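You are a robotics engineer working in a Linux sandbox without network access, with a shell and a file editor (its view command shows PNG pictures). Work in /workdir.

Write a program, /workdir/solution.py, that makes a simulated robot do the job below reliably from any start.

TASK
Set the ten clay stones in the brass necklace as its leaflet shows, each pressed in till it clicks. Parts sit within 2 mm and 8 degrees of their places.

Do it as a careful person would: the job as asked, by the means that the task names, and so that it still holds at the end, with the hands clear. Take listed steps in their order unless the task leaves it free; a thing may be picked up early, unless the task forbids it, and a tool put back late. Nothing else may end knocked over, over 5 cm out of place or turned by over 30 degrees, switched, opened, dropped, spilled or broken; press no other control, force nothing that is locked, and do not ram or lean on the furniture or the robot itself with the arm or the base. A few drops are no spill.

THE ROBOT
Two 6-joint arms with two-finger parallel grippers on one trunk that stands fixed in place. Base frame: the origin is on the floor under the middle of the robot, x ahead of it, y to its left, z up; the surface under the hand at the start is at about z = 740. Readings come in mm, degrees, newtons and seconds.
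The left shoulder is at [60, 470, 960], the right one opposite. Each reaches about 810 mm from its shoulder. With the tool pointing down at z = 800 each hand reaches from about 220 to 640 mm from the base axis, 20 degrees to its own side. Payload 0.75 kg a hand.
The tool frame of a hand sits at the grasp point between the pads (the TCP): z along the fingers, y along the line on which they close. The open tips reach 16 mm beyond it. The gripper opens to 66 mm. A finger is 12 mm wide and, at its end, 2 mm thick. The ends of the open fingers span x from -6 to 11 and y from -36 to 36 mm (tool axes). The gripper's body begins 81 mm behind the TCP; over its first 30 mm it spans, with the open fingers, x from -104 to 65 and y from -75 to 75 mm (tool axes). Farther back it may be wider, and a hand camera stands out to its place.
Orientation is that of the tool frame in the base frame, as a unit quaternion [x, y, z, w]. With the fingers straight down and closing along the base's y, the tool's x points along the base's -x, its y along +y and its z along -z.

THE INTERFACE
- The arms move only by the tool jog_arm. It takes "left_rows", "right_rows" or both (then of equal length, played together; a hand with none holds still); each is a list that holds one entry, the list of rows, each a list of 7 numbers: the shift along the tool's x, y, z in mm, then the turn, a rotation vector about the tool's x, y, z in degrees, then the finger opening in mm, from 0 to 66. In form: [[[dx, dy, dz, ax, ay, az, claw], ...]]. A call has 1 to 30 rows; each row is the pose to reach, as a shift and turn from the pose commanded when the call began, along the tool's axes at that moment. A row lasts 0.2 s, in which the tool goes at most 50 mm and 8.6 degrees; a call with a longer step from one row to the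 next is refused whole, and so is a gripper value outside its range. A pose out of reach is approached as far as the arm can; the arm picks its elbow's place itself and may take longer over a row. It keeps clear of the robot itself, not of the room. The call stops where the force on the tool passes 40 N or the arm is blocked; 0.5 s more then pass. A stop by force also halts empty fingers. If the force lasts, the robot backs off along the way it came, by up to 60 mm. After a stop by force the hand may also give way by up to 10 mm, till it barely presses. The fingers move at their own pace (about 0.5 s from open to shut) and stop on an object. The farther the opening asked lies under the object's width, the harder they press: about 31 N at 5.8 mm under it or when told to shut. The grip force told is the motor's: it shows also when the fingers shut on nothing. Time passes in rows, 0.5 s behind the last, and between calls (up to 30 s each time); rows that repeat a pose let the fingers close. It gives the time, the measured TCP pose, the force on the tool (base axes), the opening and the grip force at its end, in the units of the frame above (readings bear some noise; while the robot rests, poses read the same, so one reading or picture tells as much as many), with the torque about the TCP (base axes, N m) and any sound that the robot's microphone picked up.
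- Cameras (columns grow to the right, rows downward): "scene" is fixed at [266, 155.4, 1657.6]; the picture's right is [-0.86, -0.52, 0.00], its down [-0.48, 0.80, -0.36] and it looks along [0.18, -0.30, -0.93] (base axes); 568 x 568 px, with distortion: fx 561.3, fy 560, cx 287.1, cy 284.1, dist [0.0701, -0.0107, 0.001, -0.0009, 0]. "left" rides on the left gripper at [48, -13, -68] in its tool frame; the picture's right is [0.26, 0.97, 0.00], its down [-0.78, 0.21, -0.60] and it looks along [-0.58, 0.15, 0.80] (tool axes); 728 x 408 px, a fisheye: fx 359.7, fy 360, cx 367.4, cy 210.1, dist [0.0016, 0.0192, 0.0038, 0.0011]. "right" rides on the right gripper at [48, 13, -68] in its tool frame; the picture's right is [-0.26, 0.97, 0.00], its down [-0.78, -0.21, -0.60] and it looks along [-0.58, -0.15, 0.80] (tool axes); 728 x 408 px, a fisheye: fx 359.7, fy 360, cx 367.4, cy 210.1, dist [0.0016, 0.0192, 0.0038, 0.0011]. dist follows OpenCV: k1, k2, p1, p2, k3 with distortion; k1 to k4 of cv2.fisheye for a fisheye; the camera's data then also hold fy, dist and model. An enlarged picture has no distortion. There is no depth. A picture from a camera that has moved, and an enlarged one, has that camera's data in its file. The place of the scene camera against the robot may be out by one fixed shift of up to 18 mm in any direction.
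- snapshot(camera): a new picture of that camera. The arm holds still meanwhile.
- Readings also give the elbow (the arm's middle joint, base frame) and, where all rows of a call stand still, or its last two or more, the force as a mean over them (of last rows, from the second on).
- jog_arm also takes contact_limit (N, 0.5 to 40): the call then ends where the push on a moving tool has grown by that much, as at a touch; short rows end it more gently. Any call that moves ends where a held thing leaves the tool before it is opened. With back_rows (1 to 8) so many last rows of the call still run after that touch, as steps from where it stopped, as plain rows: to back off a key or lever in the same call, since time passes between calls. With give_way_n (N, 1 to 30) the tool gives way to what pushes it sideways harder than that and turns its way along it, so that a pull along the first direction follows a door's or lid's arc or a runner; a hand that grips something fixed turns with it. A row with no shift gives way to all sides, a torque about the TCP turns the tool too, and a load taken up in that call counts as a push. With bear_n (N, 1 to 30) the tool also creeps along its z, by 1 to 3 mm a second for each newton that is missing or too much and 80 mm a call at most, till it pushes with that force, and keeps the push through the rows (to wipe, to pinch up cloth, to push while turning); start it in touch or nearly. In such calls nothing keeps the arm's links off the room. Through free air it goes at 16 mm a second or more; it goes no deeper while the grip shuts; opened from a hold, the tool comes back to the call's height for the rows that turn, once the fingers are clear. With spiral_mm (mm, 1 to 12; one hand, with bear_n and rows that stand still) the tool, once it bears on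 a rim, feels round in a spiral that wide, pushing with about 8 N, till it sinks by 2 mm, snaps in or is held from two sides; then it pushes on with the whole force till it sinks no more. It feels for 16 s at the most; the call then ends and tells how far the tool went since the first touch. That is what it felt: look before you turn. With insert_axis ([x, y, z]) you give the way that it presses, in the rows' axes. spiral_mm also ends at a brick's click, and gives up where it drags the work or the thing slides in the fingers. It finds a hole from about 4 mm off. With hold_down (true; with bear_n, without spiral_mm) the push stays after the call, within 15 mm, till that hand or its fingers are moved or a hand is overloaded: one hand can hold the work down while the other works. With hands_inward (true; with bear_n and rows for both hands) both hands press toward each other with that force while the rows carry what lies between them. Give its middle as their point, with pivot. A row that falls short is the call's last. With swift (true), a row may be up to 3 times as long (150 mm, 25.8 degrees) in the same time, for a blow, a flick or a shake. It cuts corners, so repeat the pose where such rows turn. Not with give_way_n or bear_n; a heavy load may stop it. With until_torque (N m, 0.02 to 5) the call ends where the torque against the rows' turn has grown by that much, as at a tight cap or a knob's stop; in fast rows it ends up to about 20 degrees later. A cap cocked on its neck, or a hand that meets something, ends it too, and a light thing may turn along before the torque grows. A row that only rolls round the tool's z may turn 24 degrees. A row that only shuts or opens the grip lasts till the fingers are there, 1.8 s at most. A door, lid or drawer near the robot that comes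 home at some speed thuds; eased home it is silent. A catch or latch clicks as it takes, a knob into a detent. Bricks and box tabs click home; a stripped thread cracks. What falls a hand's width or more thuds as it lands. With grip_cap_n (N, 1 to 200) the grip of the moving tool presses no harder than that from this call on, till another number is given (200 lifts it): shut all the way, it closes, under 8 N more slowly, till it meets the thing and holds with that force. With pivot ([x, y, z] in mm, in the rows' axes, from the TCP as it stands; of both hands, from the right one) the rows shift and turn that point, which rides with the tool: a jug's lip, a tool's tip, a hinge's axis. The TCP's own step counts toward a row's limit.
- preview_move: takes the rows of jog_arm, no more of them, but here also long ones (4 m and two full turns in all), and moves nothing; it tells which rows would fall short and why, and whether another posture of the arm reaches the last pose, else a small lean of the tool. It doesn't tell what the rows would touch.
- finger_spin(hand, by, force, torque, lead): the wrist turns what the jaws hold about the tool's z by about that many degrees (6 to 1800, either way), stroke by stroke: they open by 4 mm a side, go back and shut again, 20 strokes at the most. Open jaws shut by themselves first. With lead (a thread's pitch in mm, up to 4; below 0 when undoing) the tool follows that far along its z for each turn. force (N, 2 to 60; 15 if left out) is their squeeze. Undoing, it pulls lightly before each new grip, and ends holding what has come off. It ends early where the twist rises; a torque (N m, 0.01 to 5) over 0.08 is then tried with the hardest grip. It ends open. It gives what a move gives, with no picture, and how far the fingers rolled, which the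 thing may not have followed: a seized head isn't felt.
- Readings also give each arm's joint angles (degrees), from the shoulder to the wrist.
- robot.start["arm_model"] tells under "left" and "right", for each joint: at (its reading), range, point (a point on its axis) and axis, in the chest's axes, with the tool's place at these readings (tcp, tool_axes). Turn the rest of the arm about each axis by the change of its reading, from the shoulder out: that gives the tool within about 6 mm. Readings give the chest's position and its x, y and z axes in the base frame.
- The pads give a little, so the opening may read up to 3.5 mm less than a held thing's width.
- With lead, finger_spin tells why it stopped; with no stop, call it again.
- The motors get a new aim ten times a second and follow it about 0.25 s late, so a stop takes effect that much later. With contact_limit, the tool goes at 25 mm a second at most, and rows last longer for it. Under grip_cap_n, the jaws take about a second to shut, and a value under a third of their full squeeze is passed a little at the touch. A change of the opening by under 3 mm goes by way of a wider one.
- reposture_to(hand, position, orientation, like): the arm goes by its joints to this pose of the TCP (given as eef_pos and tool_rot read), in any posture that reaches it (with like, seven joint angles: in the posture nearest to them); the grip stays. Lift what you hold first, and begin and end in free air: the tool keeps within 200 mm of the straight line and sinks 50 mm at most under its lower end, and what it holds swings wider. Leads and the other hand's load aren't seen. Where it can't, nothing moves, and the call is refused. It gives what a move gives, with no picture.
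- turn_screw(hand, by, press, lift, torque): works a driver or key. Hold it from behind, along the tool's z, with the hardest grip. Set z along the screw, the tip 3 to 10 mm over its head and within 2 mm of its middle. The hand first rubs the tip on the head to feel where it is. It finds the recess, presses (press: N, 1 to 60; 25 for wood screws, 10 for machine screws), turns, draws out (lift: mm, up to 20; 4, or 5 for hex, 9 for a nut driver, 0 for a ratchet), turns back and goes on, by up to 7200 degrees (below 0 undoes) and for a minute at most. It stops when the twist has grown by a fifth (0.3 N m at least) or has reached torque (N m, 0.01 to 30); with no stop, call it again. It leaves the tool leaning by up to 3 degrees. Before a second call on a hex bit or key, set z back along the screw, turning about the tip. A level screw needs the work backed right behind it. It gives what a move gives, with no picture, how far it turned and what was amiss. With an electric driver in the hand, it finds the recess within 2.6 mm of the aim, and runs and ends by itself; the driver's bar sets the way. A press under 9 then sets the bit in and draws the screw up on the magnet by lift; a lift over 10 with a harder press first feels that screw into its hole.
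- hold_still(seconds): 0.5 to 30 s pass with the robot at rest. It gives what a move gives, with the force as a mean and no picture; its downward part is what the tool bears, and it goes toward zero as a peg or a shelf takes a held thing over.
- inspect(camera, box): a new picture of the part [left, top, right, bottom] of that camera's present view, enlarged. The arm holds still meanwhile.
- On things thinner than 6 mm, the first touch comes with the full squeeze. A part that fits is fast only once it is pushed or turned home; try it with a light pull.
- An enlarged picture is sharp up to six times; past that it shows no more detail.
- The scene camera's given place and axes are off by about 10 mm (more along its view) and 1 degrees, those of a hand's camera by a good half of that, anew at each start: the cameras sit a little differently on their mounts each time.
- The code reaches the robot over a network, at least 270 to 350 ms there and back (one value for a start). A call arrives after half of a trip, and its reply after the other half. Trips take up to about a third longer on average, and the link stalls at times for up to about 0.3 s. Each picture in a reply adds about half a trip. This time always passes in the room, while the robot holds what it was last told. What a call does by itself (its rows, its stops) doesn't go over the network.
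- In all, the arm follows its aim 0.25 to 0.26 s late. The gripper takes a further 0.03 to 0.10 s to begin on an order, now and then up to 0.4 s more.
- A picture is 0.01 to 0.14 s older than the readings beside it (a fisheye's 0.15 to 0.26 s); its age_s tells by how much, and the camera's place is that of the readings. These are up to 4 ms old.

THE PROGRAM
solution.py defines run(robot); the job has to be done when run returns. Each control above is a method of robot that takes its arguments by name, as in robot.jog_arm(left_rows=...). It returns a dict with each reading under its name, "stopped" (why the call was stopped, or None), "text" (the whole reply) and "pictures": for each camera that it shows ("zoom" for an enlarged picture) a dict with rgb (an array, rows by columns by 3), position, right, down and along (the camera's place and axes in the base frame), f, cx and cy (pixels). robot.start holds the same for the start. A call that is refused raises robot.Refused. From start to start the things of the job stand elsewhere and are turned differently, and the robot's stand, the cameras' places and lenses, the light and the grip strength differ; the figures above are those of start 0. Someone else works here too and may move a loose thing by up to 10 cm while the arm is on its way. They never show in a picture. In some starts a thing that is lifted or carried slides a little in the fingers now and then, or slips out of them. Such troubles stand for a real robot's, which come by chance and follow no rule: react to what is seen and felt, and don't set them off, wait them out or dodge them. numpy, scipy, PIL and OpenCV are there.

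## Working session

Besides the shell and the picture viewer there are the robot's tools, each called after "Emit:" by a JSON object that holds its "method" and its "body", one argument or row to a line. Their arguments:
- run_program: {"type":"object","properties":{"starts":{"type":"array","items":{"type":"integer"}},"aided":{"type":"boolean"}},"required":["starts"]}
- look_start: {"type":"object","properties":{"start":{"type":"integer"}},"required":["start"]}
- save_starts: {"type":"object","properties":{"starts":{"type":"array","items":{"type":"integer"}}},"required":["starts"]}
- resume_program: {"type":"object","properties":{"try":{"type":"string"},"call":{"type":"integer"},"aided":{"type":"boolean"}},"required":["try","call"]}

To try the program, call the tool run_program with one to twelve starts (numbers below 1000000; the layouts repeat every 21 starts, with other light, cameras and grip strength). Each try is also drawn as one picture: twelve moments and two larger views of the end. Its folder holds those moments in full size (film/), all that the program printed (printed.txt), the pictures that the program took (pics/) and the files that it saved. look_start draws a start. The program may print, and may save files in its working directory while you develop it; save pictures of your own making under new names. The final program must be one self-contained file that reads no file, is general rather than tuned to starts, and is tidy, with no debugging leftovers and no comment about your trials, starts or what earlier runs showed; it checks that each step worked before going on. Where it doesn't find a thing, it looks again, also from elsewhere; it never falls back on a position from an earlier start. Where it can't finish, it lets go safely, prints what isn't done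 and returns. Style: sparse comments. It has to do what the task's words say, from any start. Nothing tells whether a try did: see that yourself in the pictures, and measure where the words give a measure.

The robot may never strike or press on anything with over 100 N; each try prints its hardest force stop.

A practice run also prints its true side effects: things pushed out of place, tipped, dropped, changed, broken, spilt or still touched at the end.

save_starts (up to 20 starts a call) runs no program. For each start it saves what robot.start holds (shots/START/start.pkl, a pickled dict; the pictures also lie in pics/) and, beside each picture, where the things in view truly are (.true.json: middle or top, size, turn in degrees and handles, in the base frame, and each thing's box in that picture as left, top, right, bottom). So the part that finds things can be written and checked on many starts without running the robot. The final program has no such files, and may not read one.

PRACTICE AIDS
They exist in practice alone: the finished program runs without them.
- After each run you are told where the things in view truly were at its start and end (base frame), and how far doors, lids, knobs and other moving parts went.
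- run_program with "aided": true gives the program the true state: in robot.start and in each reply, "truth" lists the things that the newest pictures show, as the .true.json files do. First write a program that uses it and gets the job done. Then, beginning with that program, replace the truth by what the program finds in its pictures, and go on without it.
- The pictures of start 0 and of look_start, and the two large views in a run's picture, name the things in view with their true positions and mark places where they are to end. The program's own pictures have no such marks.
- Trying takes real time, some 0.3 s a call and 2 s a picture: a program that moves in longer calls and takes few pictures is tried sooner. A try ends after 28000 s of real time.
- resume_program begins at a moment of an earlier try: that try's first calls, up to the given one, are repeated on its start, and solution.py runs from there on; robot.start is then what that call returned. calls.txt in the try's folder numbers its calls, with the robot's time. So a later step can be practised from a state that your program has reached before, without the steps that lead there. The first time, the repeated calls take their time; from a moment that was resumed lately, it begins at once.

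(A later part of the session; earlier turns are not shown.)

```bash
cd /workdir && cat parts/10_geometry.py parts/20_parts.py parts/30_vision.py
```

```text
"""Sets the ten clay stones in the brass necklace, in the leaflet's order. Units: mm, degrees, N."""
import re
from functools import cached_property

import cv2
import numpy as np
from scipy.optimize import linear_sum_assignment
from scipy.spatial.transform import Rotation

inv, norm = np.linalg.inv, np.linalg.norm
TABLE, PAD = 740.0, 750.0
RIM, LIP, CUP_FLOOR = 5.0, 3.7, 1.6


class Trouble(Exception):
    """A step did not work out."""


class Lost(Trouble):
    """A stone is nowhere to be seen."""


def frame(shift=(0, 0, 0), turn=(0, 0, 0)):
    pose = np.eye(4)
    pose[:3, :3] = cv2.Rodrigues(np.radians(np.asarray(turn, float)))[0]
    pose[:3, 3] = shift
    return pose


def screw(six):
    return frame(six[:3], six[3:])


def unscrew(pose):
    return np.r_[pose[:3, 3], Rotation.from_matrix(pose[:3, :3]).as_rotvec(degrees=True)]


def level(x, y, z, yaw=0.0):
    return frame((x, y, z), (0, 0, yaw))


def raised(pose, height):
    return frame((0, 0, height)) @ pose


def yaw_of(pose):
    return np.degrees(np.arctan2(pose[1, 0] - pose[0, 1], pose[0, 0] + pose[1, 1]))


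def tilt_of(pose):
    return np.degrees(np.arccos(np.clip(pose[2, 2], -1, 1)))


def wrap(angle, period=360.0):
    return (angle + period / 2) % period - period / 2


def apply(pose, points):
    return np.asarray(points) @ pose[:3, :3].T + pose[:3, 3]


def unit(vectors):
    return vectors / (norm(vectors, axis=-1, keepdims=True) + 1e-12)


def spread(*sigmas):
    return np.diag(np.square(np.array(sigmas, float)))


def compass(count):
    angles = (np.arange(count) + 0.5) * 2 * np.pi / count
    return np.c_[np.cos(angles), np.sin(angles)]


def lift(flat, z):
    return np.c_[flat, np.full(len(flat), z)]


def resample(loop, values, count):
    """Picks values at even steps along a closed line."""
    loop, values = np.vstack([loop, loop[:1]]), np.vstack([values, values[:1]])
    run = np.r_[0, np.cumsum(norm(np.diff(loop, axis=0), axis=1))]
    steps = (np.arange(count) + 0.5) / count * run[-1]
    return np.column_stack([np.interp(steps, run, column) for column in values.T])


class Kind:
    """A kind of stone. Its frame lies in its underside, with x along a petal, the long axis or the tip."""

    # Inset from the outline and height, up the stone's side.
    PROFILE = ((0.0, 0.9), (0.0, 7.8), (0.09, 8.45), (0.35, 9.07), (0.77, 9.6), (1.32, 10.0), (1.95, 10.27), (2.64, 10.36))

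    def __init__(self, name, outline, period, grips, colour=None, tints=(), petal=None):
        self.name, self.period, self.colour = name, period, colour
        self.grips = np.array(grips)
        self.tints = np.array(tints, 'f4')
        self.normals = compass(360)
        self.outline = outline(self.normals)
        self.radius = norm(self.outline, axis=1).max()
        self.area = cv2.contourArea(self.outline.astype('f4'))
        self.middle = np.array([cv2.moments(self.outline.astype('f4'))['m10'] / self.area, 0, 0])
        self.body = np.vstack([lift((self.outline - inset * self.normals)[::3], z) for inset, z in self.PROFILE])
        self.petal_length = petal[0] if petal else 0
        if petal:
            self.petals = self.flower(*petal)
            self.body = np.vstack([self.body, self.petals[0]])

    def flower(self, length, *half_widths):
        shares = np.array([0.3, 0.45, 0.6, 0.75, 0.88, 0.96, 1.0])
        half = np.c_[shares * length, np.r_[half_widths, 0], 11.85 - 0.58 * shares ** 2]
        line = np.vstack([half, half[-2::-1] * (1, -1, 1)])
        along = np.tile(np.diff(line, axis=0), (2, 1))
        points = np.tile(line[:-1], (2, 1)) + along * np.repeat((0.25, 0.75), len(line) - 1)[:, None]
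        return [np.vstack([apply(level(0, 0, 0, turn), each) for turn in range(0, 360, self.period)])
                for each in (points, points + 0.01 * along, points + 0.01 * np.cross((0, 0, 1), along))]

    def rim(self, gap):
        """Points and outward normals of the outline, moved out by gap."""
        edge = self.outline + gap * self.normals
        count = int(cv2.arcLength(edge.astype('f4'), True) / 1.3)
        both = resample(edge, np.c_[edge, self.normals], count)
        return both[:, :2], both[:, 2:]

    def shows(self, rgb):
        """Where a picture has this kind's colour. Yellow clay differs from brass by its hue alone."""
        red, green, blue = np.moveaxis(rgb, -1, 0)
        light = red + green + blue
        alike = (norm(rgb / (light[..., None] + 1) - self.colour, axis=-1) < 0.1) & (light > 60)
        return alike & (abs(green - blue - 0.835 * (red - blue)) < 0.075 * (red - blue)) if self is YELLOW else alike

    def span(self, angle):
        """From where to where the stone reaches between the fingers of a hand turned by this angle against it."""
        across = self.outline @ np.array([-np.sin(np.radians(angle)), np.cos(np.radians(angle))])
        return across.min(0), across.max(0)

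    def width(self, angle):
        return np.ptp(self.span(angle), axis=0)


def disc(radius):
    return lambda n: radius * n


def square(half, corner):
    return lambda n: np.sign(n) * (half - corner) + corner * n


def oval(*half):
    return lambda n: n * np.square(half) / norm(n * half, axis=1, keepdims=True)


def teardrop(radius, reach, tip):
    return lambda n: np.where(tip + reach * n[:, :1] > radius, tip * n + (reach, 0), radius * n)


TURNS, QUARTERS = range(0, 360, 9), (0, 90, 180, 270)
ABOUT_AXIS = QUARTERS + (9, 18, 27, 153, 162, 171, 189, 198, 207, 333, 342, 351)
LARGE = Kind('large daisy', disc(17.0), 45, TURNS, petal=(12.5, 1.32, 1.76, 2.02, 1.98, 1.64, 0.96))
SMALL = Kind('small daisy', disc(12.5), 72, TURNS, petal=(9.25, 1.55, 2.11, 2.38, 2.38, 1.99, 1.17))
PINK = Kind('pink square', square(9.5, 4.15), 90, QUARTERS, (0.47, 0.19, 0.34), [(0.7, -1.0, 0.3), (0.3, -1.15, 0.85)])
TEAL = Kind('teal oval', oval(11.5, 8.0), 180, ABOUT_AXIS, (0.16, 0.43, 0.41), [(-1.0, 0.5, 0.5), (-1.0, 0.15, 0.85)])
YELLOW = Kind('yellow round', disc(7.5), 9, TURNS, (0.49, 0.42, 0.09), [(0.7, 0.3, -1.0), (-1.6, 2.3, -0.9)])
PURPLE = Kind('purple teardrop', teardrop(11.5, 15.95, 3.15), 360, ABOUT_AXIS, (0.28, 0.22, 0.51), [(0.0, -0.9, 1.0)])
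KINDS = LARGE, SMALL, PINK, TEAL, YELLOW, PURPLE
TABLE_COLOUR = np.array([102, 121, 105], 'f4')

# The settings in the leaflet's order. The necklace's x points from the pendant to the ring's gap.
SETTINGS = ((LARGE, -43.5, 0.0),
            (SMALL, -30.37, 35.86), (SMALL, -30.37, -35.86),
            (PINK, -8.72, 61.27), (PINK, -8.72, -61.27),
            (TEAL, 20.65, 72.42), (TEAL, 20.65, -72.42),
            (YELLOW, 47.78, 73.56), (YELLOW, 47.78, -73.56),
            (PURPLE, -88.28, 0.0))
RIM_WIDTH, FOOT, WIRE, STONE_HEIGHT = 2.42, 0.4, 1.55, 10.4
PAD_HALF = np.array([122.5, 110.0])
RING = lift(62.35 * compass(160)[7:-7] + (40.0, 0), 1.7)
CUPS = [(lift(kind.rim(RIM_WIDTH)[0] + (x, y), RIM), lift(kind.rim(RIM_WIDTH)[1], 0)) for kind, x, y in SETTINGS]

# Corners of the finger on the tool's +y side, with y counted from its inner face.
FINGER_TIP = np.array([(-1.25, -0.07, 15.95), (8.55, 0.02, 16.05), (8.55, 1.89, 16.05), (-1.25, 1.89, 15.95)])
FINGER_WAIST = np.array([(-12.1, 2.95, -14.1), (14.55, 0.0, -13.9), (14.55, 15.06, -13.9), (-12.1, 15.06, -14.1)])


def fingers(corners, opening):
    return [(corners + (0, opening / 2, 0)) * (1, side, 1) for side in (1, -1)]


def off_pad(pad, place):
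    """How far a place lies outside the pad."""
    return (abs(apply(inv(pad), place)[:2]) - PAD_HALF).max()


def over_cup(spot):
    return any(norm(spot - (x, y)) < 0.7 * kind.radius for kind, x, y in SETTINGS)


def floor_at(place, pad, necklace):
    """Height of what a stone stands on at a place."""
    if over_cup(apply(inv(necklace), place)[:2]):
        return PAD + CUP_FLOOR
    return PAD if off_pad(pad, place) < -3 else TABLE


def settings_for(kind):
    return [index for index, (each, _, _) in enumerate(SETTINGS) if each is kind]


def seat(index, turn=0.0):
    return level(*SETTINGS[index][1:], CUP_FLOOR, turn)


def picture_pose(picture):
    u, _, vt = np.linalg.svd(np.c_[picture['right'], picture['down'], picture['along']])
    pose = frame(picture['position'])
    pose[:3, :3] = u @ vt
    return pose


class View:
    """An enlarged, undistorted picture of a hand's camera."""

    def __init__(self, picture, arm):
        self.arm, self.opening = arm, arm.width
        self.rgb = cv2.GaussianBlur(picture['rgb'] * arm.gain, (0, 0), 0.7)
        self.focal, self.centre = picture['f'], np.array([picture['cx'], picture['cy']])
        self.joints = arm.ik(picture_pose(picture) @ inv(arm.given_mount))
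        self.clear = np.zeros(self.rgb.shape[:2], 'u1')
        self.clear[4:-4, 4:-4] = 1
        self.open = self.clear.copy()
        if arm.mount is not None:
            corners = np.vstack([FINGER_TIP, FINGER_TIP + 2.1 * (FINGER_WAIST - FINGER_TIP)])
            for finger in fingers(corners, self.opening):
                self.cover(self.clear, apply(inv(arm.mount), finger), 0.6)

    @property
    def camera(self):
        return self.arm.true_pose(self.joints) @ self.arm.mount

    @cached_property
    def bright(self):
        return (self.rgb + 10) ** 1.5

    def project(self, points):
        return points[..., :2] / np.maximum(points[..., 2:], 1.0) * self.focal + self.centre

    def cover(self, mask, points, margin):
        """Clears the mask where a convex body (camera frame) hides the view."""
        hull = cv2.convexHull(np.clip(self.project(points), -9000, 9000).round().astype('i4'))
        cv2.fillConvexPoly(mask, hull, 0)
        cv2.polylines(mask, [hull], True, 0, int(2 * margin * self.focal / 100) + 3)

    def sample(self, image, pixels, mode=cv2.INTER_LINEAR):
        pixels = np.clip(pixels, -9000, 9000).astype('f4')
        return cv2.remap(image, pixels[..., 0], pixels[..., 1], mode)

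    def table_colour(self):
        """The colour of the greenest large surface."""
        rgb = cv2.resize(self.rgb, (90, 90), interpolation=cv2.INTER_AREA).reshape(-1, 3)
        green = np.log(rgb + 10) @ (-1, 2, -1)
        return np.median(rgb[abs(green - np.percentile(green, 85)) < 0.06], axis=0)

    def brass(self, limit):
        """How brassy each pixel is. A low limit makes shaded and shining brass look alike."""
        return limit * np.tanh(1.9 * (np.sqrt(self.rgb[..., 0] + 10) - np.sqrt(self.rgb[..., 2] + 10)) / limit)


class Edges:
    """Edges of a model in one view. They run from bright inside to dark outside in the given image.

    shape(pose) gives the model's edge points and, for each, a point ahead on the edge and a point outside it.
    Points between the heights in wall tell nothing about the model's height.
    """

    def __init__(self, view, image, mask, shape, faintest, wall=(0, 0)):
        self.view, self.image, self.mask = view, image, mask
        self.shape, self.faintest, self.wall = shape, faintest, wall

    def drop(self, profile):
        return profile[:, :-2] - profile[:, 2:]

    def find(self, pose, reach):
        view = self.view
        points, ahead, outside = self.shape(pose)
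        at = view.project(apply(pose, points))
        along = unit(view.project(apply(pose, ahead)) - at)
        across = along[:, ::-1] * (1, -1)
        across *= np.sign(((view.project(apply(pose, outside)) - at) * across).sum(1))[:, None]
        step = max(0.5, reach / 30)
        offsets = np.arange(-reach - 2 * step, reach + 2.1 * step, step)
        lines = at[:, None] + offsets[:, None] * across[:, None]
        profile = sum(view.sample(self.image, lines + k * along[:, None]) for k in (-1.5, 0, 1.5)) / 3
        clear = view.sample(self.mask, lines, cv2.INTER_NEAREST) > 0
        slope = self.drop(profile) / (2 * step)
        left, mid, right = slope[:, :-2], slope[:, 1:-1], slope[:, 2:]
        offsets = offsets[2:-2]
        peaks = mid * ((mid >= left) & (mid >= right) & clear[:, :-4] & clear[:, 4:])
        best = np.arange(len(at)), np.argmax(peaks * np.exp(-0.5 * (offsets / reach) ** 2), axis=1)
        bend = np.minimum(left[best] - 2 * mid[best] + right[best], -1e-9)
        offset = offsets[best[1]] + step * np.clip(0.5 * (left[best] - right[best]) / bend, -1, 1)
        visible = clear[:, clear.shape[1] // 2]
        found = visible & (peaks[best] > self.faintest)
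        return points[found], (at + offset[:, None] * across)[found], across[found], visible.sum()


class ColourEdges(Edges):
    """Edges at which the colour changes, best of all by one of a stone's tints."""

    def __init__(self, view, tints, mask, shape):
        super().__init__(view, view.bright, mask, shape, 0.13, (1.0, 7.0))
        self.tints = tints

    def drop(self, profile):
        change = super().drop(profile) / 3 / (profile.mean((1, 2), keepdims=True) + 1) ** (2 / 3)
        return np.maximum((change @ self.tints.T).max(-1), 0) + 0.4 * norm(change, axis=-1)


class Fit:
    """The pose of a model in the camera frame that best explains its edges, near a guess of known covariance."""

    def __init__(self, edges, guess, covariance, reaches):
        self.pose, prior = guess, inv(covariance)
        for reach in reaches:
            found = [each.find(self.pose, reach) for each in edges]
            scale = max(reach / 4, 0.6)
            for _ in range(4):
                parts = [self.linearise(each, *f[:3]) for each, f in zip(edges, found)]
                miss, slopes = np.concatenate([p[0] for p in parts]), np.vstack([p[1] for p in parts])
                weights = 1 / (1 + (miss / scale) ** 2) / (1.5 * scale) ** 2
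                information = prior + slopes.T @ (slopes * weights[:, None])
                pull = slopes.T @ (weights * miss) - prior @ unscrew(inv(guess) @ self.pose)
                self.pose = self.pose @ screw(np.linalg.solve(information, pull))
        self.covariance = inv(information)
        self.change = unscrew(inv(guess) @ self.pose)
        self.matched = int((abs(miss) < reaches[-1] / 2).sum())
        self.share = self.matched / max(sum(f[3] for f in found), 1)

    def linearise(self, edges, points, pixels, across):
        view, seen = edges.view, apply(self.pose, points)
        miss = ((pixels - view.project(seen)) * across).sum(1)
        slope = np.c_[across, -(across * seen[:, :2]).sum(1) / seen[:, 2]] * view.focal / seen[:, 2:]
        slope = slope @ self.pose[:3, :3]
        slope[(points[:, 2] > edges.wall[0]) & (points[:, 2] < edges.wall[1]), 2] = 0
        return miss, np.c_[slope, np.radians(np.cross(points, slope))]


def finger_edges(view):
    lines = ((FINGER_WAIST[0], FINGER_TIP[0], 30, (0, -1, 0)), (FINGER_TIP[0], FINGER_TIP[1], 12, (0, -1, 0)),
             (FINGER_TIP[2], FINGER_WAIST[2], 30, (1, 0, 0)))
    points = np.vstack([np.linspace(a, b, n + 4)[2:-2] for a, b, n, _ in lines])
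    ahead = points + np.vstack([np.tile(0.01 * (b - a), (n, 1)) for a, b, n, _ in lines])
    outside = points + np.vstack([np.tile(out, (n, 1)) for _, _, n, out in lines])
    shape = [np.vstack(fingers(each, view.opening)) for each in (points, ahead, outside)]
    return Edges(view, -np.sqrt(view.rgb[..., 1] + 10), view.open, lambda pose: shape, 0.3)


def brass_edges(view, pose, mask, limit):
    """The outline of the cups and the ring against the pad."""
    eye, bare = inv(pose)[:3, 3], mask.copy()
    for cup, _ in CUPS:
        view.cover(bare, apply(pose, np.vstack([cup, cup * (1, 1, 0)])), 0)
    tangents = np.gradient(RING, axis=0)
    sides = unit(np.cross(tangents, RING - eye))
    for piece in np.array_split(np.hstack([RING + WIRE * sides, RING - WIRE * sides]), len(RING) // 5):
        view.cover(bare, apply(pose, piece.reshape(-1, 3)), 0)
    cups, normals = (np.vstack(each) for each in zip(*CUPS))
    cups[((eye - cups) * normals).sum(1) > 0, 2] = FOOT
    points = np.vstack([cups, RING + WIRE * sides, RING - WIRE * sides])
    along = np.vstack([np.cross((0, 0, 1), normals), tangents, tangents])
    outward = np.vstack([normals, sides, -sides])
    beside = view.project(apply(pose, points + (1.2 + 3 * pose[2, 3] / view.focal) * outward))
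    keep = view.sample(bare, beside[None], cv2.INTER_NEAREST)[0] > 0
    shape = [each[keep] for each in (points, points + 0.1 * along, points + 0.1 * outward)]
    return Edges(view, view.brass(limit), mask, lambda _: shape, 0.3)


def stone_edges(view, kind, mask, necklace=None):
    """Petals or outline of a stone. With the necklace's pose given, a cup may hide its foot."""
    def outline(pose):
        pixels = view.project(apply(pose, kind.body))
        hull = cv2.convexHull(pixels.astype('f4'), returnPoints=False)[:, 0]
        line = resample(pixels[hull], kind.body[hull], 960).reshape(-1, 8, 3)
        if necklace is not None and over_cup((inv(necklace) @ pose)[:2, 3]):
            heights = apply(inv(necklace) @ pose, line[:, 0])[:, 2]
            line = line[heights >= min(RIM - 0.5, np.median(heights))]
        return line[:, 0], line[:, 1], line[:, 0] + 0.02 * (line[:, 0] - (0, 0, 6))
    if kind.petal_length:
        return Edges(view, np.sqrt(view.rgb[..., 2] + 10), mask, lambda pose: kind.petals, 0.3)
    return ColourEdges(view, kind.tints, mask, outline)


def landmark_edges(view, kind, mask, necklace, place):
    """The edges of a stone that is set at a place of the necklace, as part of the necklace."""
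    edges = stone_edges(view, kind, mask, necklace)
    shape = [apply(place, each)[::3 if kind.petal_length else 2] for each in edges.shape(necklace @ place)]
    edges.shape, edges.wall = lambda _: shape, (0, 0)
    return edges


def colour_share(view, kind, pose, mask):
    pixels = view.project(apply(pose, lift(np.vstack([0.3 * kind.outline[::24], 0.65 * kind.outline[::12]]), STONE_HEIGHT)))[None]
    clear = view.sample(mask, pixels, cv2.INTER_NEAREST) > 0
    return kind.shows(view.sample(view.rgb, pixels))[clear].sum() / max(clear.sum(), 1)


def fit_stone(view, kind, guesses, covariance, reach, necklace=None, mask=None, share=0.6, colour=0.3, least=30):
    """The best fit of a stone from guesses in the camera frame, each right within reach. None if there is none."""
    mask = view.clear if mask is None else mask
    edges = stone_edges(view, kind, mask, necklace)
    if kind is YELLOW:
        covariance = covariance * (1, 1, 1, 1, 1, 1e-4)
    scale = view.focal / guesses[0][2, 3]
    reaches = np.maximum(np.geomspace(reach, 0.45, 4) * scale, 2)
    fit = max((Fit([edges], guess, covariance, reaches) for guess in guesses), key=lambda each: each.matched)
    note('stonefit', kind.name, fit.pose, fit.matched, fit.share, guesses[:1], necklace)  #dev
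    coloured = kind.petal_length or colour_share(view, kind, fit.pose, mask) >= colour
    return fit if coloured and fit.matched >= least and fit.share > share else None


def tipped(poses, angle):
    """The poses of a stone, upright and tipped about its middle to six sides."""
    tilts = [frame((0, 0, 5), tilt) @ frame((0, 0, -5)) for tilt in lift(np.vstack([(0, 0), angle * compass(6)]), 0)]
    return [pose @ tilt for tilt in tilts for pose in poses]


def better(plain, other):
    """The plain fit, unless the other explains clearly more."""
    return other if other and (not plain or other.matched > 1.1 * plain.matched) else plain


def on_floor(camera, pose, pad, necklace):
    """Draws a fitted stone nearer where it would lie under what it stands on."""
    place = (camera @ pose)[:3, 3]
    sunk = floor_at(place, pad, necklace) - 0.6 - place[2]
    return frame(pose[:3, 3] * max(sunk, 0) / (place[2] - camera[2, 3])) @ pose


def ground_points(centre, half, step, z):
    steps = np.arange(-half, half + step / 2, step)
    x, y = np.meshgrid(centre[0] + steps, centre[1] + steps, indexing='ij')
    return np.dstack([x, y, np.full_like(x, z)])


def search_necklace(view, guess, filled, turns, scales):
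    """Coarse pose of the necklace in the camera frame, within 200 mm of the guess."""
    step, half = 1.5, 150
    red, green, blue = cv2.split(view.rgb)
    brass = ((red > 1.35 * blue + 6) & (red > green)).astype('f4') - 0.3
    pixels = view.project(apply(guess, ground_points((0, 0), 330, step, RIM - 1)))
    ground = view.sample(brass * view.clear, pixels)
    best = -np.inf, None
    for turn in turns:
        for scale in scales:
            def drawn(points):
                return (apply(level(0, 0, 0, turn), points)[:, 1::-1] * scale / step + half / step).round().astype('i4')
            template = np.zeros((int(2 * half / step) + 1,) * 2, 'f4')
            cv2.polylines(template, [drawn(RING)], False, 1, 2)
            for index, (kind, x, y) in enumerate(SETTINGS):
                cup = drawn(lift(kind.outline[::6] + RIM_WIDTH * kind.normals[::6] + (x, y), 0))
                if index in filled:
                    cv2.polylines(template, [cup], True, 0.6, 2)
                else:
                    cv2.fillPoly(template, [cup], 1)
            _, score, _, (column, row) = cv2.minMaxLoc(cv2.matchTemplate(ground, template, cv2.TM_CCORR))
            if score > best[0]:
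                pose = guess @ level(row * step + half - 330, column * step + half - 330, 0, turn)
                pose[:3, 3] /= scale
                best = score, pose
    return best[1]


class Ground:
    """A view laid flat on a level plane, at one pixel to the millimetre."""

    def __init__(self, view, centre, half, z):
        self.view, self.points = view, ground_points(centre, half, 1.0, z)
        seen = apply(inv(view.camera), self.points)
        pixels = view.project(seen)
        self.clear = (view.sample(view.clear, pixels, cv2.INTER_NEAREST) > 0) & (norm(seen, axis=2) < 430)
        blur = max(0.4 * view.focal / max(np.median(norm(seen, axis=2)), 120) - 0.7, 0.01)
        self.rgb = view.sample(cv2.GaussianBlur(view.rgb, (0, 0), blur), pixels)
        self.light = self.rgb.sum(2)
        colour = self.rgb / (self.light[..., None] + 1)
        green = colour @ np.array([-1, 2, -1], 'f4')
        self.table = self.clear & (cv2.blur(green, (3, 3)) > 0.055) & (colour[..., 2] > 0.25) & (self.light > 90)

    def blobs(self, kind):
        """Places and turns at which a coloured stone may lie."""
        mask = cv2.morphologyEx((self.clear & kind.shows(self.rgb)).astype('u1'), cv2.MORPH_OPEN, np.ones((3, 3), 'u1'))
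        _, _, stats, middles = cv2.connectedComponentsWithStats(mask)
        for area, (column, row) in zip(stats[1:, cv2.CC_STAT_AREA], middles[1:].round().astype(int)):
            if 0.55 < area / kind.area < 3.5:
                yield row, column, range(0, kind.period, 30)

    def flowers(self, kind):
        """Places and turns at which a daisy may lie, from the rhythm of its petals."""
        count, half = 360 // kind.period, int(kind.petal_length)
        x, y = np.mgrid[-half:half + 1, -half:half + 1]
        ring = (abs(np.hypot(x, y) / kind.petal_length - 0.68) < 0.22).astype('f4')
        ring /= ring.sum()
        wave = ring * np.exp(1j * count * np.arctan2(y, x))
        wave -= ring * wave.sum()
        real, imaginary, mean = (cv2.filter2D(self.light, -1, k.astype('f4')) for k in (wave.real, wave.imag, ring))
        contrast = np.sqrt(np.maximum(cv2.filter2D(self.light ** 2, -1, ring) - mean ** 2, 0))
        score = (np.hypot(real, imaginary) / (contrast + 0.1 * mean + 5) * self.clear).astype('f4')
        for row, column in np.argwhere((score > 0.3) & (score == cv2.dilate(score, np.ones((15, 15), 'u1')))):
            yield row, column, [np.degrees(np.arctan2(imaginary[row, column], real[row, column])) / count]

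    def on_paper(self, row, column, kind):
        around = (np.array([row, column]) + (kind.radius + 9) * compass(24)).round().astype(int)
        around = tuple(np.clip(around, 0, len(self.light) - 1).T)
        paper = self.clear & ~self.table & (self.light > 200)
        return paper[around].sum() > 0.5 * self.clear[around].sum()

    def stones(self, kind, pad, necklace):
        """True poses of the stones of a kind in this view. On the pad or at its edge they may lie tipped."""
        view, camera, found = self.view, self.view.camera, []
        top, reach, share = (11, 1.5, 0.7) if kind.petal_length else (5, 3, 0.6)
        for row, column, turns in self.flowers(kind) if kind.petal_length else self.blobs(kind):
            if self.on_paper(row, column, kind):
                continue

            def place(z):
                ray = self.points[row, column] - camera[:3, 3]
                return camera[:3, 3] + ray * (z + top - camera[2, 3]) / ray[2] - (0, 0, top)

            def guesses(z):
                return [inv(camera) @ level(*place(z), turn) @ frame(-kind.middle) for turn in turns]
            outside = off_pad(pad, place(PAD))
            if kind is YELLOW and outside < -20 and norm(place(PAD) - camera[:3, 3]) > 250:
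                continue
            behind = inv(camera) @ necklace if outside < 0 else None
            floor = floor_at(place(PAD), pad, necklace)
            fit = fit_stone(view, kind, guesses(floor), spread(3, 3, 1.2, 0.3, 0.3, 15), reach, behind, None, share, 0.55)
            if fit and not (-7 < fit.change[2] < 4.5 and norm(fit.change[3:5]) < 3):
                fit = None
            if outside < kind.radius + 3 and not (fit and fit.share > 0.9):
                other = fit_stone(view, kind, tipped(guesses(PAD + 3), 20), spread(3, 3, 3, 7, 7, 15), reach, behind, None, 0.8, 0.55)
                fit = better(fit, other) if other and abs(other.change[2]) < 11 else fit
            if fit and (not kind.petal_length or fit.matched > 0.55 * len(kind.petals[0])):
                found.append(camera @ on_floor(camera, fit.pose, pad, necklace))
        return found
```

```bash
cd /workdir && cat parts/40_arm.py parts/50_necklace.py parts/60_plan.py
```

```text
def turned(axis, degrees):
    """Rotation matrices about y (axis 1) or z (axis 2), for any array of angles."""
    cos, sin = np.cos(np.radians(degrees)), np.sin(np.radians(degrees))
    a, b = (axis + 1) % 3, (axis + 2) % 3
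    matrix = np.zeros(np.shape(degrees) + (3, 3))
    matrix[..., axis, axis] = 1
    matrix[..., a, a], matrix[..., b, b], matrix[..., a, b], matrix[..., b, a] = cos, cos, -sin, sin
    return matrix


def tool_pose(position, yaw, pitch=0.0):
    """Fingers down; the camera looks toward yaw, and a pitch below zero leans the tips that way."""
    axes = turned(2, yaw) @ turned(1, 180.0 + np.asarray(pitch))
    pose = np.zeros(axes.shape[:-2] + (4, 4))
    pose[..., :3, :3], pose[..., :3, 3], pose[..., 3, 3] = axes, position, 1
    return pose


HAND_BODY = np.array([(x, side * y, z) for side in (1, -1) for x, y, z in
                      ((-113, 25, -115), (-103, 25, -92), (-80, 25, -135), (25, 75, -81), (-25, 75, -81), (65, 20, -72))])
FINGER_REACH = np.array([(0, 38, 16), (0, -38, 16)])
TRUNK_X, TRUNK_TOP, LEAFLET_LEAN = 188.0, 853.0, 0.52
WIDE, MIDDLE, NARROW = (160, 0, 568, 408), (200, 0, 528, 328), (225, 30, 505, 310)


def body_points(pose, body=HAND_BODY):
    return np.einsum('...ij,kj->...ki', pose[..., :3, :3], body) + pose[..., None, :3, 3]


def forward_reach(pose):
    """How far ahead the foot of the leaning leaflet must be for the hand to stay off it."""
    body = body_points(pose)
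    aside = abs(body[..., 1] - pose[..., None, 1, 3])
    return (body[..., 0] - LEAFLET_LEAN * (body[..., 2] - TABLE) + 0.23 * aside).max(-1)


def trunk_overlap(pose):
    body = body_points(pose, np.vstack([HAND_BODY, FINGER_REACH]))
    return np.clip(np.minimum(TRUNK_X - body[..., 0], TRUNK_TOP - body[..., 2]).max(-1), 0, None)


class Arm:
    """One arm: its kinematics, the errors of its readings and the slack that friction leaves in its joints."""

    # Offsets of the six joints, then a shift and turn of the base, then of the tool.
    ERRORS = (0.5, 0.5, 0.5, 3, 3, 3, 8, 8, 5, 0.4, 0.4, 0.4, 1.5, 1, 1.5, 0.2, 0.3, 0.2)
    SLACK = np.array([(-0.13, -2.2, -0.4, -0.16, -0.16, -0.16), (0.13, 0.0, 0.4, 0.16, 0.16, 0.16)])
    STIFFNESS = np.array([3.3, 4.0, 3.9, 0.3, 2.5, 0.3])  # N m per degree
    SHOULDER_END = 69.3
    WORK_CENTRE = frame((450, -50, PAD))

    def __init__(self, robot, side, clicks):
        self.robot, self.side, self.sign, self.clicks = robot, side, 1 if side == 'left' else -1, clicks
        model = robot.start['arm_model'][side]
        points = np.array(model['point'])
        upper = points[3] - points[1]
        self.shoulder = points[1] + robot.start['chest position']
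        self.upper, self.fore, self.hand = norm(upper), norm(points[5] - points[3]), norm(model['tcp'] - points[5])
        outward = np.cross(model['axis'][1], (0, 0, 1))
        self.bend = np.degrees(np.arctan2(upper @ outward, upper[2])) - model['at'][1]
        self.take(robot.start)
        self.given_mount = inv(self.fk(self.joints)) @ picture_pose(robot.start['pictures'][side])
        self.mount, self.gain, self.errors = None, np.ones(3, 'f4'), np.zeros(len(self.ERRORS))
        self.aim, self.opening = self.joints.copy(), 66.0
        self.slack, self.drift, self.heading, self.moved = self.SLACK.copy(), np.zeros(6), np.ones(6, int), np.zeros(6)
        self.fence, self.midline = 510.0, self.WORK_CENTRE[1, 3]

    def take(self, reply):
        pose = frame(reply[self.side + '_eef_pos'])
        pose[:3, :3] = Rotation.from_quat(reply[self.side + '_tool_rot']).as_matrix()
        self.joints, self.width = self.ik(pose), reply[self.side + '_gripper_width']
        self.push = reply[self.side + '_wrist_force'][2]
        self.clicks += re.findall('snap|pop', reply.get('heard') or '')
        self.reply = reply  #dev
        if reply.get('heard') or reply['stopped']: say('   !!', reply.get('heard'), reply['stopped'], reply['text'][:400] if reply['stopped'] else '')  #dev

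    def fk(self, q):
        waist = turned(2, q[0])
        forearm = waist @ turned(1, q[1] + q[2])
        pose = np.eye(4)
        pose[:3, :3] = forearm @ turned(2, q[3]) @ turned(1, q[4]) @ turned(2, q[5])
        pose[:3, 3] = (self.shoulder + self.upper * (waist @ turned(1, q[1] + self.bend))[:, 2]
                       + self.fore * forearm[:, 2] + self.hand * pose[:3, 2])
        return pose

    def wrist(self, pose):
        return pose[..., :3, 3] - self.hand * pose[..., :3, 2] - self.shoulder

    def ik(self, pose):
        """Elbow-up joint angles, for one pose or an array of them."""
        wrist = self.wrist(pose)
        reach = np.clip(norm(wrist, axis=-1), 100, self.upper + self.fore - 2)
        slope = np.degrees(np.arctan2(norm(wrist[..., :2], axis=-1), wrist[..., 2]))
        waist = np.degrees(np.arctan2(wrist[..., 1], wrist[..., 0]))
        upper, fore = (np.degrees(np.arccos((a * a + reach ** 2 - b * b) / (2 * a * reach)))
                       for a, b in ((self.upper, self.fore), (self.fore, self.upper)))
        hand = np.swapaxes(turned(2, waist) @ turned(1, slope + fore), -1, -2) @ pose[..., :3, :3]
        angles = (np.arctan2(hand[..., 1, 2], hand[..., 0, 2]), np.arccos(np.clip(hand[..., 2, 2], -1, 1)),
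                  np.arctan2(hand[..., 2, 1], -hand[..., 2, 0]))
        return np.stack([waist, slope - upper - self.bend, upper + fore + self.bend, *np.degrees(angles)], axis=-1)

    def true_pose(self, q, errors=None):
        errors = self.errors if errors is None else errors
        base = self.WORK_CENTRE @ screw(errors[6:12]) @ inv(self.WORK_CENTRE)
        return base @ self.fk(q + errors[:6]) @ screw(errors[12:])

    def nominal(self, pose):
        base = self.WORK_CENTRE @ screw(self.errors[6:12]) @ inv(self.WORK_CENTRE)
        return inv(base) @ pose @ inv(screw(self.errors[12:]))

    def joints_for(self, pose):
        return self.ik(self.nominal(pose)) - self.errors[:6]

    @property
    def pose(self):
        return self.true_pose(self.joints)

    def jacobian(self, q, point):
        """Shift of a point of the tool and turn of the tool, per degree of each joint."""
        here = self.true_pose(q) @ frame(point)
        moved = [self.true_pose(q + 0.01 * each) @ frame(point) for each in np.eye(6)]
        return np.array([np.r_[(m - here)[:3, 3], unscrew(m @ inv(here))[3:]] for m in moved]).T / 0.01

    def step(self, q, goal, point, heavy):
        """The step of the wrist and of the chosen heavy joints that best brings the tool to the goal, and its miss."""
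        pose, weights = self.true_pose(q), np.array([1, 1, 0.7, 0.6, 0.6, 0.5])
        miss = np.r_[apply(goal, point) - apply(pose, point), unscrew(goal @ inv(pose))[3:]] * weights
        slopes = self.jacobian(q, point) * weights[:, None] * np.r_[heavy, 1, 1, 1]
        step = np.linalg.solve(slopes.T @ slopes + 0.01 * np.eye(6), slopes.T @ miss)
        return step, norm(slopes @ step - miss)

    def in_range(self, q):
        """Where the shoulder would pass its end, the hand leans so that the fingertips still get there."""
        if q[1] > self.SHOULDER_END:
            goal, q = self.true_pose(q), np.r_[q[0], self.SHOULDER_END, q[2] + 1.8 * (q[1] - self.SHOULDER_END), q[3:]]
            for _ in range(3):
                q += self.step(q, goal, (0, 0, 16), (1, 0, 1))[0]
        return q

    def play(self, aims, holds=1):
        """Commands the joint angles one after the other."""
        steps, last = [], self.aim
        for aim in aims:
            leap = unscrew(inv(self.fk(last)) @ self.fk(aim))
            count = int(max(norm(leap[:3]) / 42, norm(leap[3:]) / 7.8)) + 1
            steps += list(np.linspace(last, aim, count + 1)[1:])
            last = aim
        steps += [last] * holds
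        for first in range(0, len(steps), 21):
            back, batch = inv(self.fk(self.aim)), steps[first:first + 21]
            rows = [unscrew(back @ self.fk(q)).tolist() + [self.opening] for q in batch]
            reply = self.robot.jog_arm(**{self.side + '_rows': [rows]})
            self.take(reply)
            if reply['stopped']:
                self.aim, self.moved = self.joints.copy(), np.zeros(6)
                raise Trouble(f'the {self.side} arm was stopped ({reply["stopped"]})')
            self.aim = batch[-1]
            if 'out of reach' in reply['text']:
                self.aim, self.moved = self.joints + self.slack[self.heading, range(6)], np.zeros(6)
                say('SHORT', reply['text'][:300])  #dev
                if norm((self.fk(last) - self.fk(self.joints))[:3, 3]) > 35:
                    raise Trouble(f'the {self.side} arm fell short')
                return

    def follow(self, path, free=True):
        """Goes through the joint angles, leading each joint by the slack for the way it turns."""
        self.learn_slack()
        start, last, aims = self.joints, self.joints.copy(), []
        aim, path = self.aim, [self.in_range(q) for q in path]
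        for q in path:
            moves = abs(q - last) > 0.025
            self.heading = np.where(moves, q > last, self.heading)
            last = np.where(moves, q, last)
            aim = np.where(moves, q + self.slack[self.heading, range(6)], aim)
            aims.append(aim)
        self.moved = free * abs(np.array(path) - start).max(0)
        self.play(aims)
        note('follow', self.side, start, np.array(path), self.aim, self.joints, self.heading, self.slack, free)  #dev

    def learn_slack(self):
        """Corrects the slack by how far the joints that last moved freely came to rest from their aims.

        Short moves may have been blocked, so they can take it only so far from what the last long move showed.
        """
        edge, usual = self.slack[self.heading, range(6)], self.SLACK[self.heading, range(6)]
        lag = (self.moved > 0.025) * np.clip(self.aim - self.joints - edge, -1.3, 1.3)
        self.drift = np.where(self.moved > 3, edge + 0.7 * lag - usual, self.drift)
        edge = np.clip(edge + 0.7 * lag, usual + self.drift - 1.8, usual + self.drift + 1.8)
        width = np.ptp(self.slack, axis=0) + 0.25 * lag * (2 * self.heading - 1)
        width = np.clip(width, *np.outer((0.6, 1.8), np.ptp(self.SLACK, axis=0)))
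        self.slack = np.array([edge - self.heading * width, edge + (1 - self.heading) * width])
        self.moved = np.zeros(6)

    def nudge(self, goal, point, free=True):
        """A small, exact move of a point of the tool, by as few of the heavy joints as will do."""
        choices = []
        for heavy in np.ndindex(2, 2, 2):
            step, miss = self.step(self.joints, goal, point, heavy)
            if step[1] <= 0 or self.joints[1] < self.SHOULDER_END:
                choices.append((miss ** 2 + np.dot(heavy, (0.5, 0.2 if step[1] > 0 else 6, 0.6)), step))
        self.follow([self.joints + min(choices, key=lambda choice: choice[0])[1]], free)

    def lean(self, force, point):
        """Leads the joints so that a point of the tool presses straight down by so much more."""
        self.learn_slack()
        self.play([self.aim - np.degrees(self.jacobian(self.joints, point)[2]) / 1000 * force / self.STIFFNESS], holds=2)

    def line(self, start, pose, pace):
        """Joint angles for a straight move of the tips that keeps the hand off the leaflet and the trunk."""
        end, first = self.joints_for(pose), self.true_pose(start)
        count = int(max(norm((pose - first)[:3, 3]) / pace, abs(end - start).max() / 5)) + 1
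        fences = [max(self.fence, forward_reach(each)) for each in (first, pose)]
        path = []
        for share in np.arange(1, count) / count:
            share = (share + (1 - np.cos(np.pi * share)) / 2) / 2
            between = self.true_pose(start + share * (end - start))
            between[:3, 3] = (first + share * (pose - first))[:3, 3]
            between[0, 3] -= max(forward_reach(between) - np.interp(share, (0, 1), fences), 0)
            between[[0, 2], 3] += trunk_overlap(between)
            path.append(self.joints_for(between))
        return path + [end]

    def move(self, *poses, pace=28):
        path = [self.joints]
        for pose in poses:
            path += self.line(path[-1], pose, pace)
        self.follow(path[1:])

    def travel(self, pose, height=PAD + 55):
        """Goes up to the given height, across, and down to the pose."""
        here = self.pose
        height = max(height, pose[2, 3] + 14)
        up = [raised(here, height - here[2, 3])] if here[2, 3] < height - 8 else []
        self.move(*up, raised(pose, height - pose[2, 3]), pose)

    def grip(self, opening):
        self.opening = float(opening)
        self.play([])

    def look(self, box=WIDE):
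        view = View(self.robot.inspect(camera=self.side, box=list(box))['pictures']['zoom'], self)
        self.joints = view.joints
        note('look', self.side, self.joints, self.errors, self.mount, self.gain, self.width, self.aim)  #dev
        return view

    def find_mount(self):
        """Finds the camera's true place on the hand from the outline of the fingers."""
        edges = []
        for opening in (24, 62):
            self.grip(opening)
            edges.append(finger_edges(self.look()))
        tries = [Fit(edges, inv(frame(shift) @ self.given_mount), spread(6, 6, 6, 0.7, 0.7, 0.7), (50, 35, 22, 14, 8, 4, 2, 2))
                 for shift in ((4, 0, 0), (-4, 0, 0), (12, 0, 0), (4, 8, 0), (4, -8, 0), (4, 0, 8), (4, 0, -8))]
        best = max(tries, key=lambda fit: fit.matched)
        if best.share < 0.6:
            return False
        self.mount = inv(best.pose)
        self.gain *= TABLE_COLOUR / edges[-1].view.table_colour()
        return True


class Necklace:
    """Tracks the necklace's place together with the errors of both arms, in one Kalman filter."""

    VIEW_NOISE = spread(0.4, 0.4, 0.4, 0.08, 0.08, 0.08)

    def __init__(self, arms):
        self.arms, self.filled, self.found = arms, {}, False
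        self.place = np.r_[Arm.WORK_CENTRE[:2, 3], 0.0]
        self.covariance = spread(100, 100, 10, *Arm.ERRORS * len(arms))

    @property
    def pose(self):
        return level(*self.place[:2], PAD, self.place[2])

    def loosen(self, shift, turn):
        self.covariance[:3, :3] += spread(shift, shift, turn)

    def columns(self, arm):
        first = 3 + len(Arm.ERRORS) * self.arms.index(arm)
        return np.r_[0:3, first:first + len(Arm.ERRORS)]

    def predict(self, view):
        """The necklace's pose in the camera frame, its slopes over the filter's state, and its covariance."""
        arm = view.arm

        def seen(state):
            camera = arm.true_pose(view.joints, state[3:-6]) @ screw(state[-6:]) @ arm.mount
            return inv(camera) @ level(*state[:2], PAD, state[2])
        state = np.r_[self.place, arm.errors, np.zeros(6)]
        pose = seen(state)
        slopes = np.array([unscrew(inv(pose) @ seen(state + 0.01 * each)) for each in np.eye(len(state))]).T / 0.01
        wide = np.zeros((6, len(self.covariance)))
        wide[:, self.columns(arm)] = slopes[:, :-6]
        return pose, wide, wide @ self.covariance @ wide.T + slopes[:, -6:] @ self.VIEW_NOISE @ slopes[:, -6:].T

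    def mask(self, view, pose, index):
        """The part of the view that is not hidden by the set stones in front of a setting."""
        mask = view.clear.copy()
        for other, place in self.filled.items():
            if other != index and norm((pose @ place)[:3, 3]) < norm((pose @ seat(index))[:3, 3]):
                view.cover(mask, apply(pose @ place, SETTINGS[other][0].body), 0.4)
        return mask

    def edges(self, view, pose, mask, limit):
        """The edges of the stones already set, nearest first, and of the brass that they leave in view."""
        edges, mask = [], mask.copy()
        for index in sorted(self.filled, key=lambda each: norm((pose @ seat(each))[:3, 3])):
            kind, place = SETTINGS[index][0], self.filled[index]
            edges.append(landmark_edges(view, kind, mask.copy(), pose, place))
            view.cover(mask, apply(pose @ place, np.maximum(kind.body, (-99, -99, LIP - CUP_FLOOR))), 0.4)
        return edges + [brass_edges(view, pose, mask, limit)]

    def measure(self, view, hidden=None, search=False):
        """Fits the necklace in the view, but for what a body at the hidden points covers. None where it doesn't fit."""
        pose, _, covariance = self.predict(view)
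        covariance = covariance + spread(1.5, 1.5, 0.3, 0.1, 0.1, 0.7)
        mask = view.clear.copy()
        if hidden is not None:
            view.cover(mask, hidden, 0.6)
        if search:
            pose = search_necklace(view, pose, self.filled, range(-40, 41, 4), (0.88, 0.94, 1.0, 1.06, 1.12))
            covariance = covariance + spread(3, 3, 3, 0.1, 0.1, 3)
            pose = Fit(self.edges(view, pose, mask, 5), pose, covariance, (20, 14, 9, 5)).pose
        edges, fits = self.edges(view, pose, mask, 5), []
        for shifts in ([(0, 0)], 3 * compass(6), 6 * compass(10)):
            fits += [Fit(edges, pose @ level(x, y, 0), covariance, (14, 9, 5, 3)) for x, y in shifts]
            rough = max(fits, key=lambda each: each.matched)
            if rough.share > 0.65:
                break
        fit = Fit(self.edges(view, rough.pose, mask, 25), rough.pose, covariance, (4, 3, 3))
        fit.change = unscrew(inv(pose) @ fit.pose)  #dev
        note('neckfit', fit.pose, fit.matched, fit.share, fit.change, dict(self.filled), hidden, rough.share, len(fits))  #dev
        self.found = fit.matched > (120 if search else 35) and max(rough.share, fit.share) > 0.55
        return fit if self.found else None

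    def learn(self, view, fit):
        """Updates the filter with a fit, relinearising where the step is large."""
        step = np.zeros(len(self.covariance))
        for _ in range(4):
            pose, slopes, covariance = self.predict(view)
            gain = self.covariance @ slopes.T @ inv(covariance + fit.covariance)
            change = gain @ (unscrew(inv(pose) @ fit.pose) + slopes @ step) - step
            step += change
            self.place += change[:3]
            for arm in self.arms:
                arm.errors += change[self.columns(arm)[3:]]
        self.covariance -= gain @ slopes @ self.covariance
        self.covariance = (self.covariance + self.covariance.T) / 2


PITCHES = np.arange(-36, 37, 4)
YAWS = np.arange(0, 360, 9)
GRIP_HEIGHT = 4.0
BLOCKED, REGRASP = 100.0, 12.0


def grasp_pose(place, yaw, pitch):
    """Tool pose that holds a stone standing at the place, with the fingertips clear of a setting's rim."""
    pose = tool_pose((0, 0, 0), yaw, pitch)
    near, far = FINGER_TIP[1, 0], FINGER_TIP[0, 0]
    along = (near + far) / 2 - 4.3 * np.clip(np.asarray(pitch) / 15, -1, 1)
    slope = pose[..., 2, 0]
    pose[..., :3, 3] = place - pose[..., :3, 0] * along[..., None] - pose[..., :3, 2] * 16
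    pose[..., 2, 3] += GRIP_HEIGHT - np.minimum((near - along) * slope, (far - along) * slope)
    return pose


def strain(arm, poses, fence):
    """How awkward tool poses are for an arm. Beside the work, where other things stand, the hand should keep high."""
    def over(value, limit, scale):
        return (np.maximum(value - limit, 0) / scale) ** 2
    reach, q = norm(arm.wrist(arm.nominal(poses)), axis=-1), arm.joints_for(poses)
    body = body_points(poses)
    aside = np.minimum(abs(body[..., 1] - arm.midline) - 335, TABLE + 92 - body[..., 2]).max(-1)
    blocked = (reach > 601) | (q < (-175, -100, 0, -100, 18, -162)).any(-1) | (q > (175, 71, 175, 100, 120, 162)).any(-1)
    return (BLOCKED * blocked + over(reach, 565, 14) + over(q[..., 1], 63, 2) + over(45, q[..., 4], 9) + (q[..., 5] / 150) ** 2
            + over(forward_reach(poses), fence, 4) + over(trunk_overlap(poses), 0, 3)
            + over(TABLE + 55, body[..., 2].min(-1), 10) + np.minimum(over(aside, 0, 4), 25))


def vantage(arms, point, distance, turn=0.0, favourite=None):
    """An arm and a tool pose that see the point from the distance, turned against the line from the shoulder."""
    yaws, pitches = np.meshgrid(YAWS, PITCHES)
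    options = []
    for arm in arms:
        sight = arm.given_mount[:3, 3] + distance * np.array([-0.4, 0.11 * arm.sign, 0.91])
        poses = tool_pose((0, 0, 0), yaws, pitches)
        poses[..., :3, 3] = point - poses[..., :3, :3] @ sight
        bearing = np.degrees(np.arctan2(*(point - arm.shoulder)[1::-1]))
        costs = strain(arm, poses, arm.fence) + (pitches / 12) ** 2 + (wrap(yaws - bearing - turn) / 20) ** 2
        best = np.unravel_index(np.argmin(costs), costs.shape)
        options.append((costs[best] - 3 * (arm is favourite), arm, poses[best]))
    return min(options, key=lambda option: option[0])[1:]


def finger_room(kind, pose, obstacles):
    """Free width beside the stone for the fingers, at each yaw of the hand against it."""
    offsets = np.vstack([obstacles, [(1e3, 1e3)]]) - pose[:2, 3]
    along, across = np.einsum('nij,ki->jkn', turned(2, yaw_of(pose) + YAWS)[:, :2, :2], offsets)
    low, high = kind.span(YAWS)
    gaps = np.maximum(across - high, low - across)
    return (np.maximum(gaps, -4 * gaps) + 4 * np.maximum(abs(along) - 9, 0)).min(0)


class Stop:
    """A place where a stone is picked up or put down, with the cost of each arm, yaw and pitch there."""

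    def __init__(self, arms, kind, pose, obstacles, setting=None):
        self.kind, self.pose, self.setting = kind, pose, setting
        yaws = yaw_of(pose) + YAWS
        poses = grasp_pose(pose[:3, 3], yaws[:, None] + 0 * PITCHES, 0 * yaws[:, None] + PITCHES)
        self.room = finger_room(kind, pose, obstacles)
        cramped = (np.maximum(15 - self.room, 0) / 3.5) ** 2 + 8 * np.maximum(7 - self.room, 0)
        self.costs = np.array([strain(arm, poses, max(arm.fence, pose[0, 3] + 20)) for arm in arms]) + cramped[:, None]


class Hop:
    """One carry: an arm grips a stone at its start, at an angle and pitch, and puts it down at a stop with a given turn."""

    def __init__(self, cost, arm, start, grip, pitch, stop, turn):
        self.cost, self.arm, self.start, self.grip, self.pitch = cost, arm, start, grip, pitch
        self.stop, self.turn = stop, turn

    def redirected(self, arms, stops):
        """The hop that takes the stone, as it is held, to the handiest of other stops."""
        costs = np.array([stop.costs[arms.index(self.arm), :, list(PITCHES).index(self.pitch)] for stop in stops])
        stop, yaw = np.unravel_index(np.argmin(costs), costs.shape)
        return Hop(costs.min(), self.arm, self.start, self.grip, self.pitch, stops[stop], (YAWS[yaw] - self.grip) % 360)

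    def grasp(self, stone_pose):
        middle = apply(stone_pose @ level(0, 0, 0, self.grip), (0, sum(self.start.kind.span(self.grip)) / 2, 0))
        return grasp_pose(middle, yaw_of(stone_pose) + self.grip, self.pitch)


def plan(arms, kind, start, goal, rests):
    """The first hop of the cheapest way from the start to the goal, by way of two rests at most."""
    count = len(YAWS)
    grips, widths = kind.grips // 9, kind.width(kind.grips)
    unhandy = (PITCHES / 16) ** 2 + 0.8 * (widths - widths.min())[:, None]

    def hops(source, source_turns, target, remaining):
        turns = np.flatnonzero(np.isfinite(remaining))
        pick = source.costs[:, (np.array(source_turns)[:, None] + grips) % count] + unhandy
        put = target.costs[:, (turns[:, None] + grips) % count] + remaining[turns, None, None]
        return pick[:, :, None] + put[:, None], turns

    ends = [(goal, np.where(YAWS % kind.period == 0, 0, np.inf))]
    for _ in range(3):
        options = []
        for stop, remaining in ends:
            costs, turns = hops(start, [0], stop, remaining)
            arm, _, turn, grip, pitch = np.unravel_index(np.argmin(costs), costs.shape)
            options.append(Hop(costs.min(), arms[arm], start, kind.grips[grip], PITCHES[pitch], stop, YAWS[turns[turn]]))
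        best = min(options, key=lambda hop: hop.cost)
        if best.cost < REGRASP * (1.5 if len(ends) == 1 else 3):
            break
        ends = ends[:1] + [(rest, REGRASP + np.min([hops(rest, range(count), *end)[0].min((0, 2, 3, 4)) for end in ends], 0))
                           for rest in rests]
    return best
```

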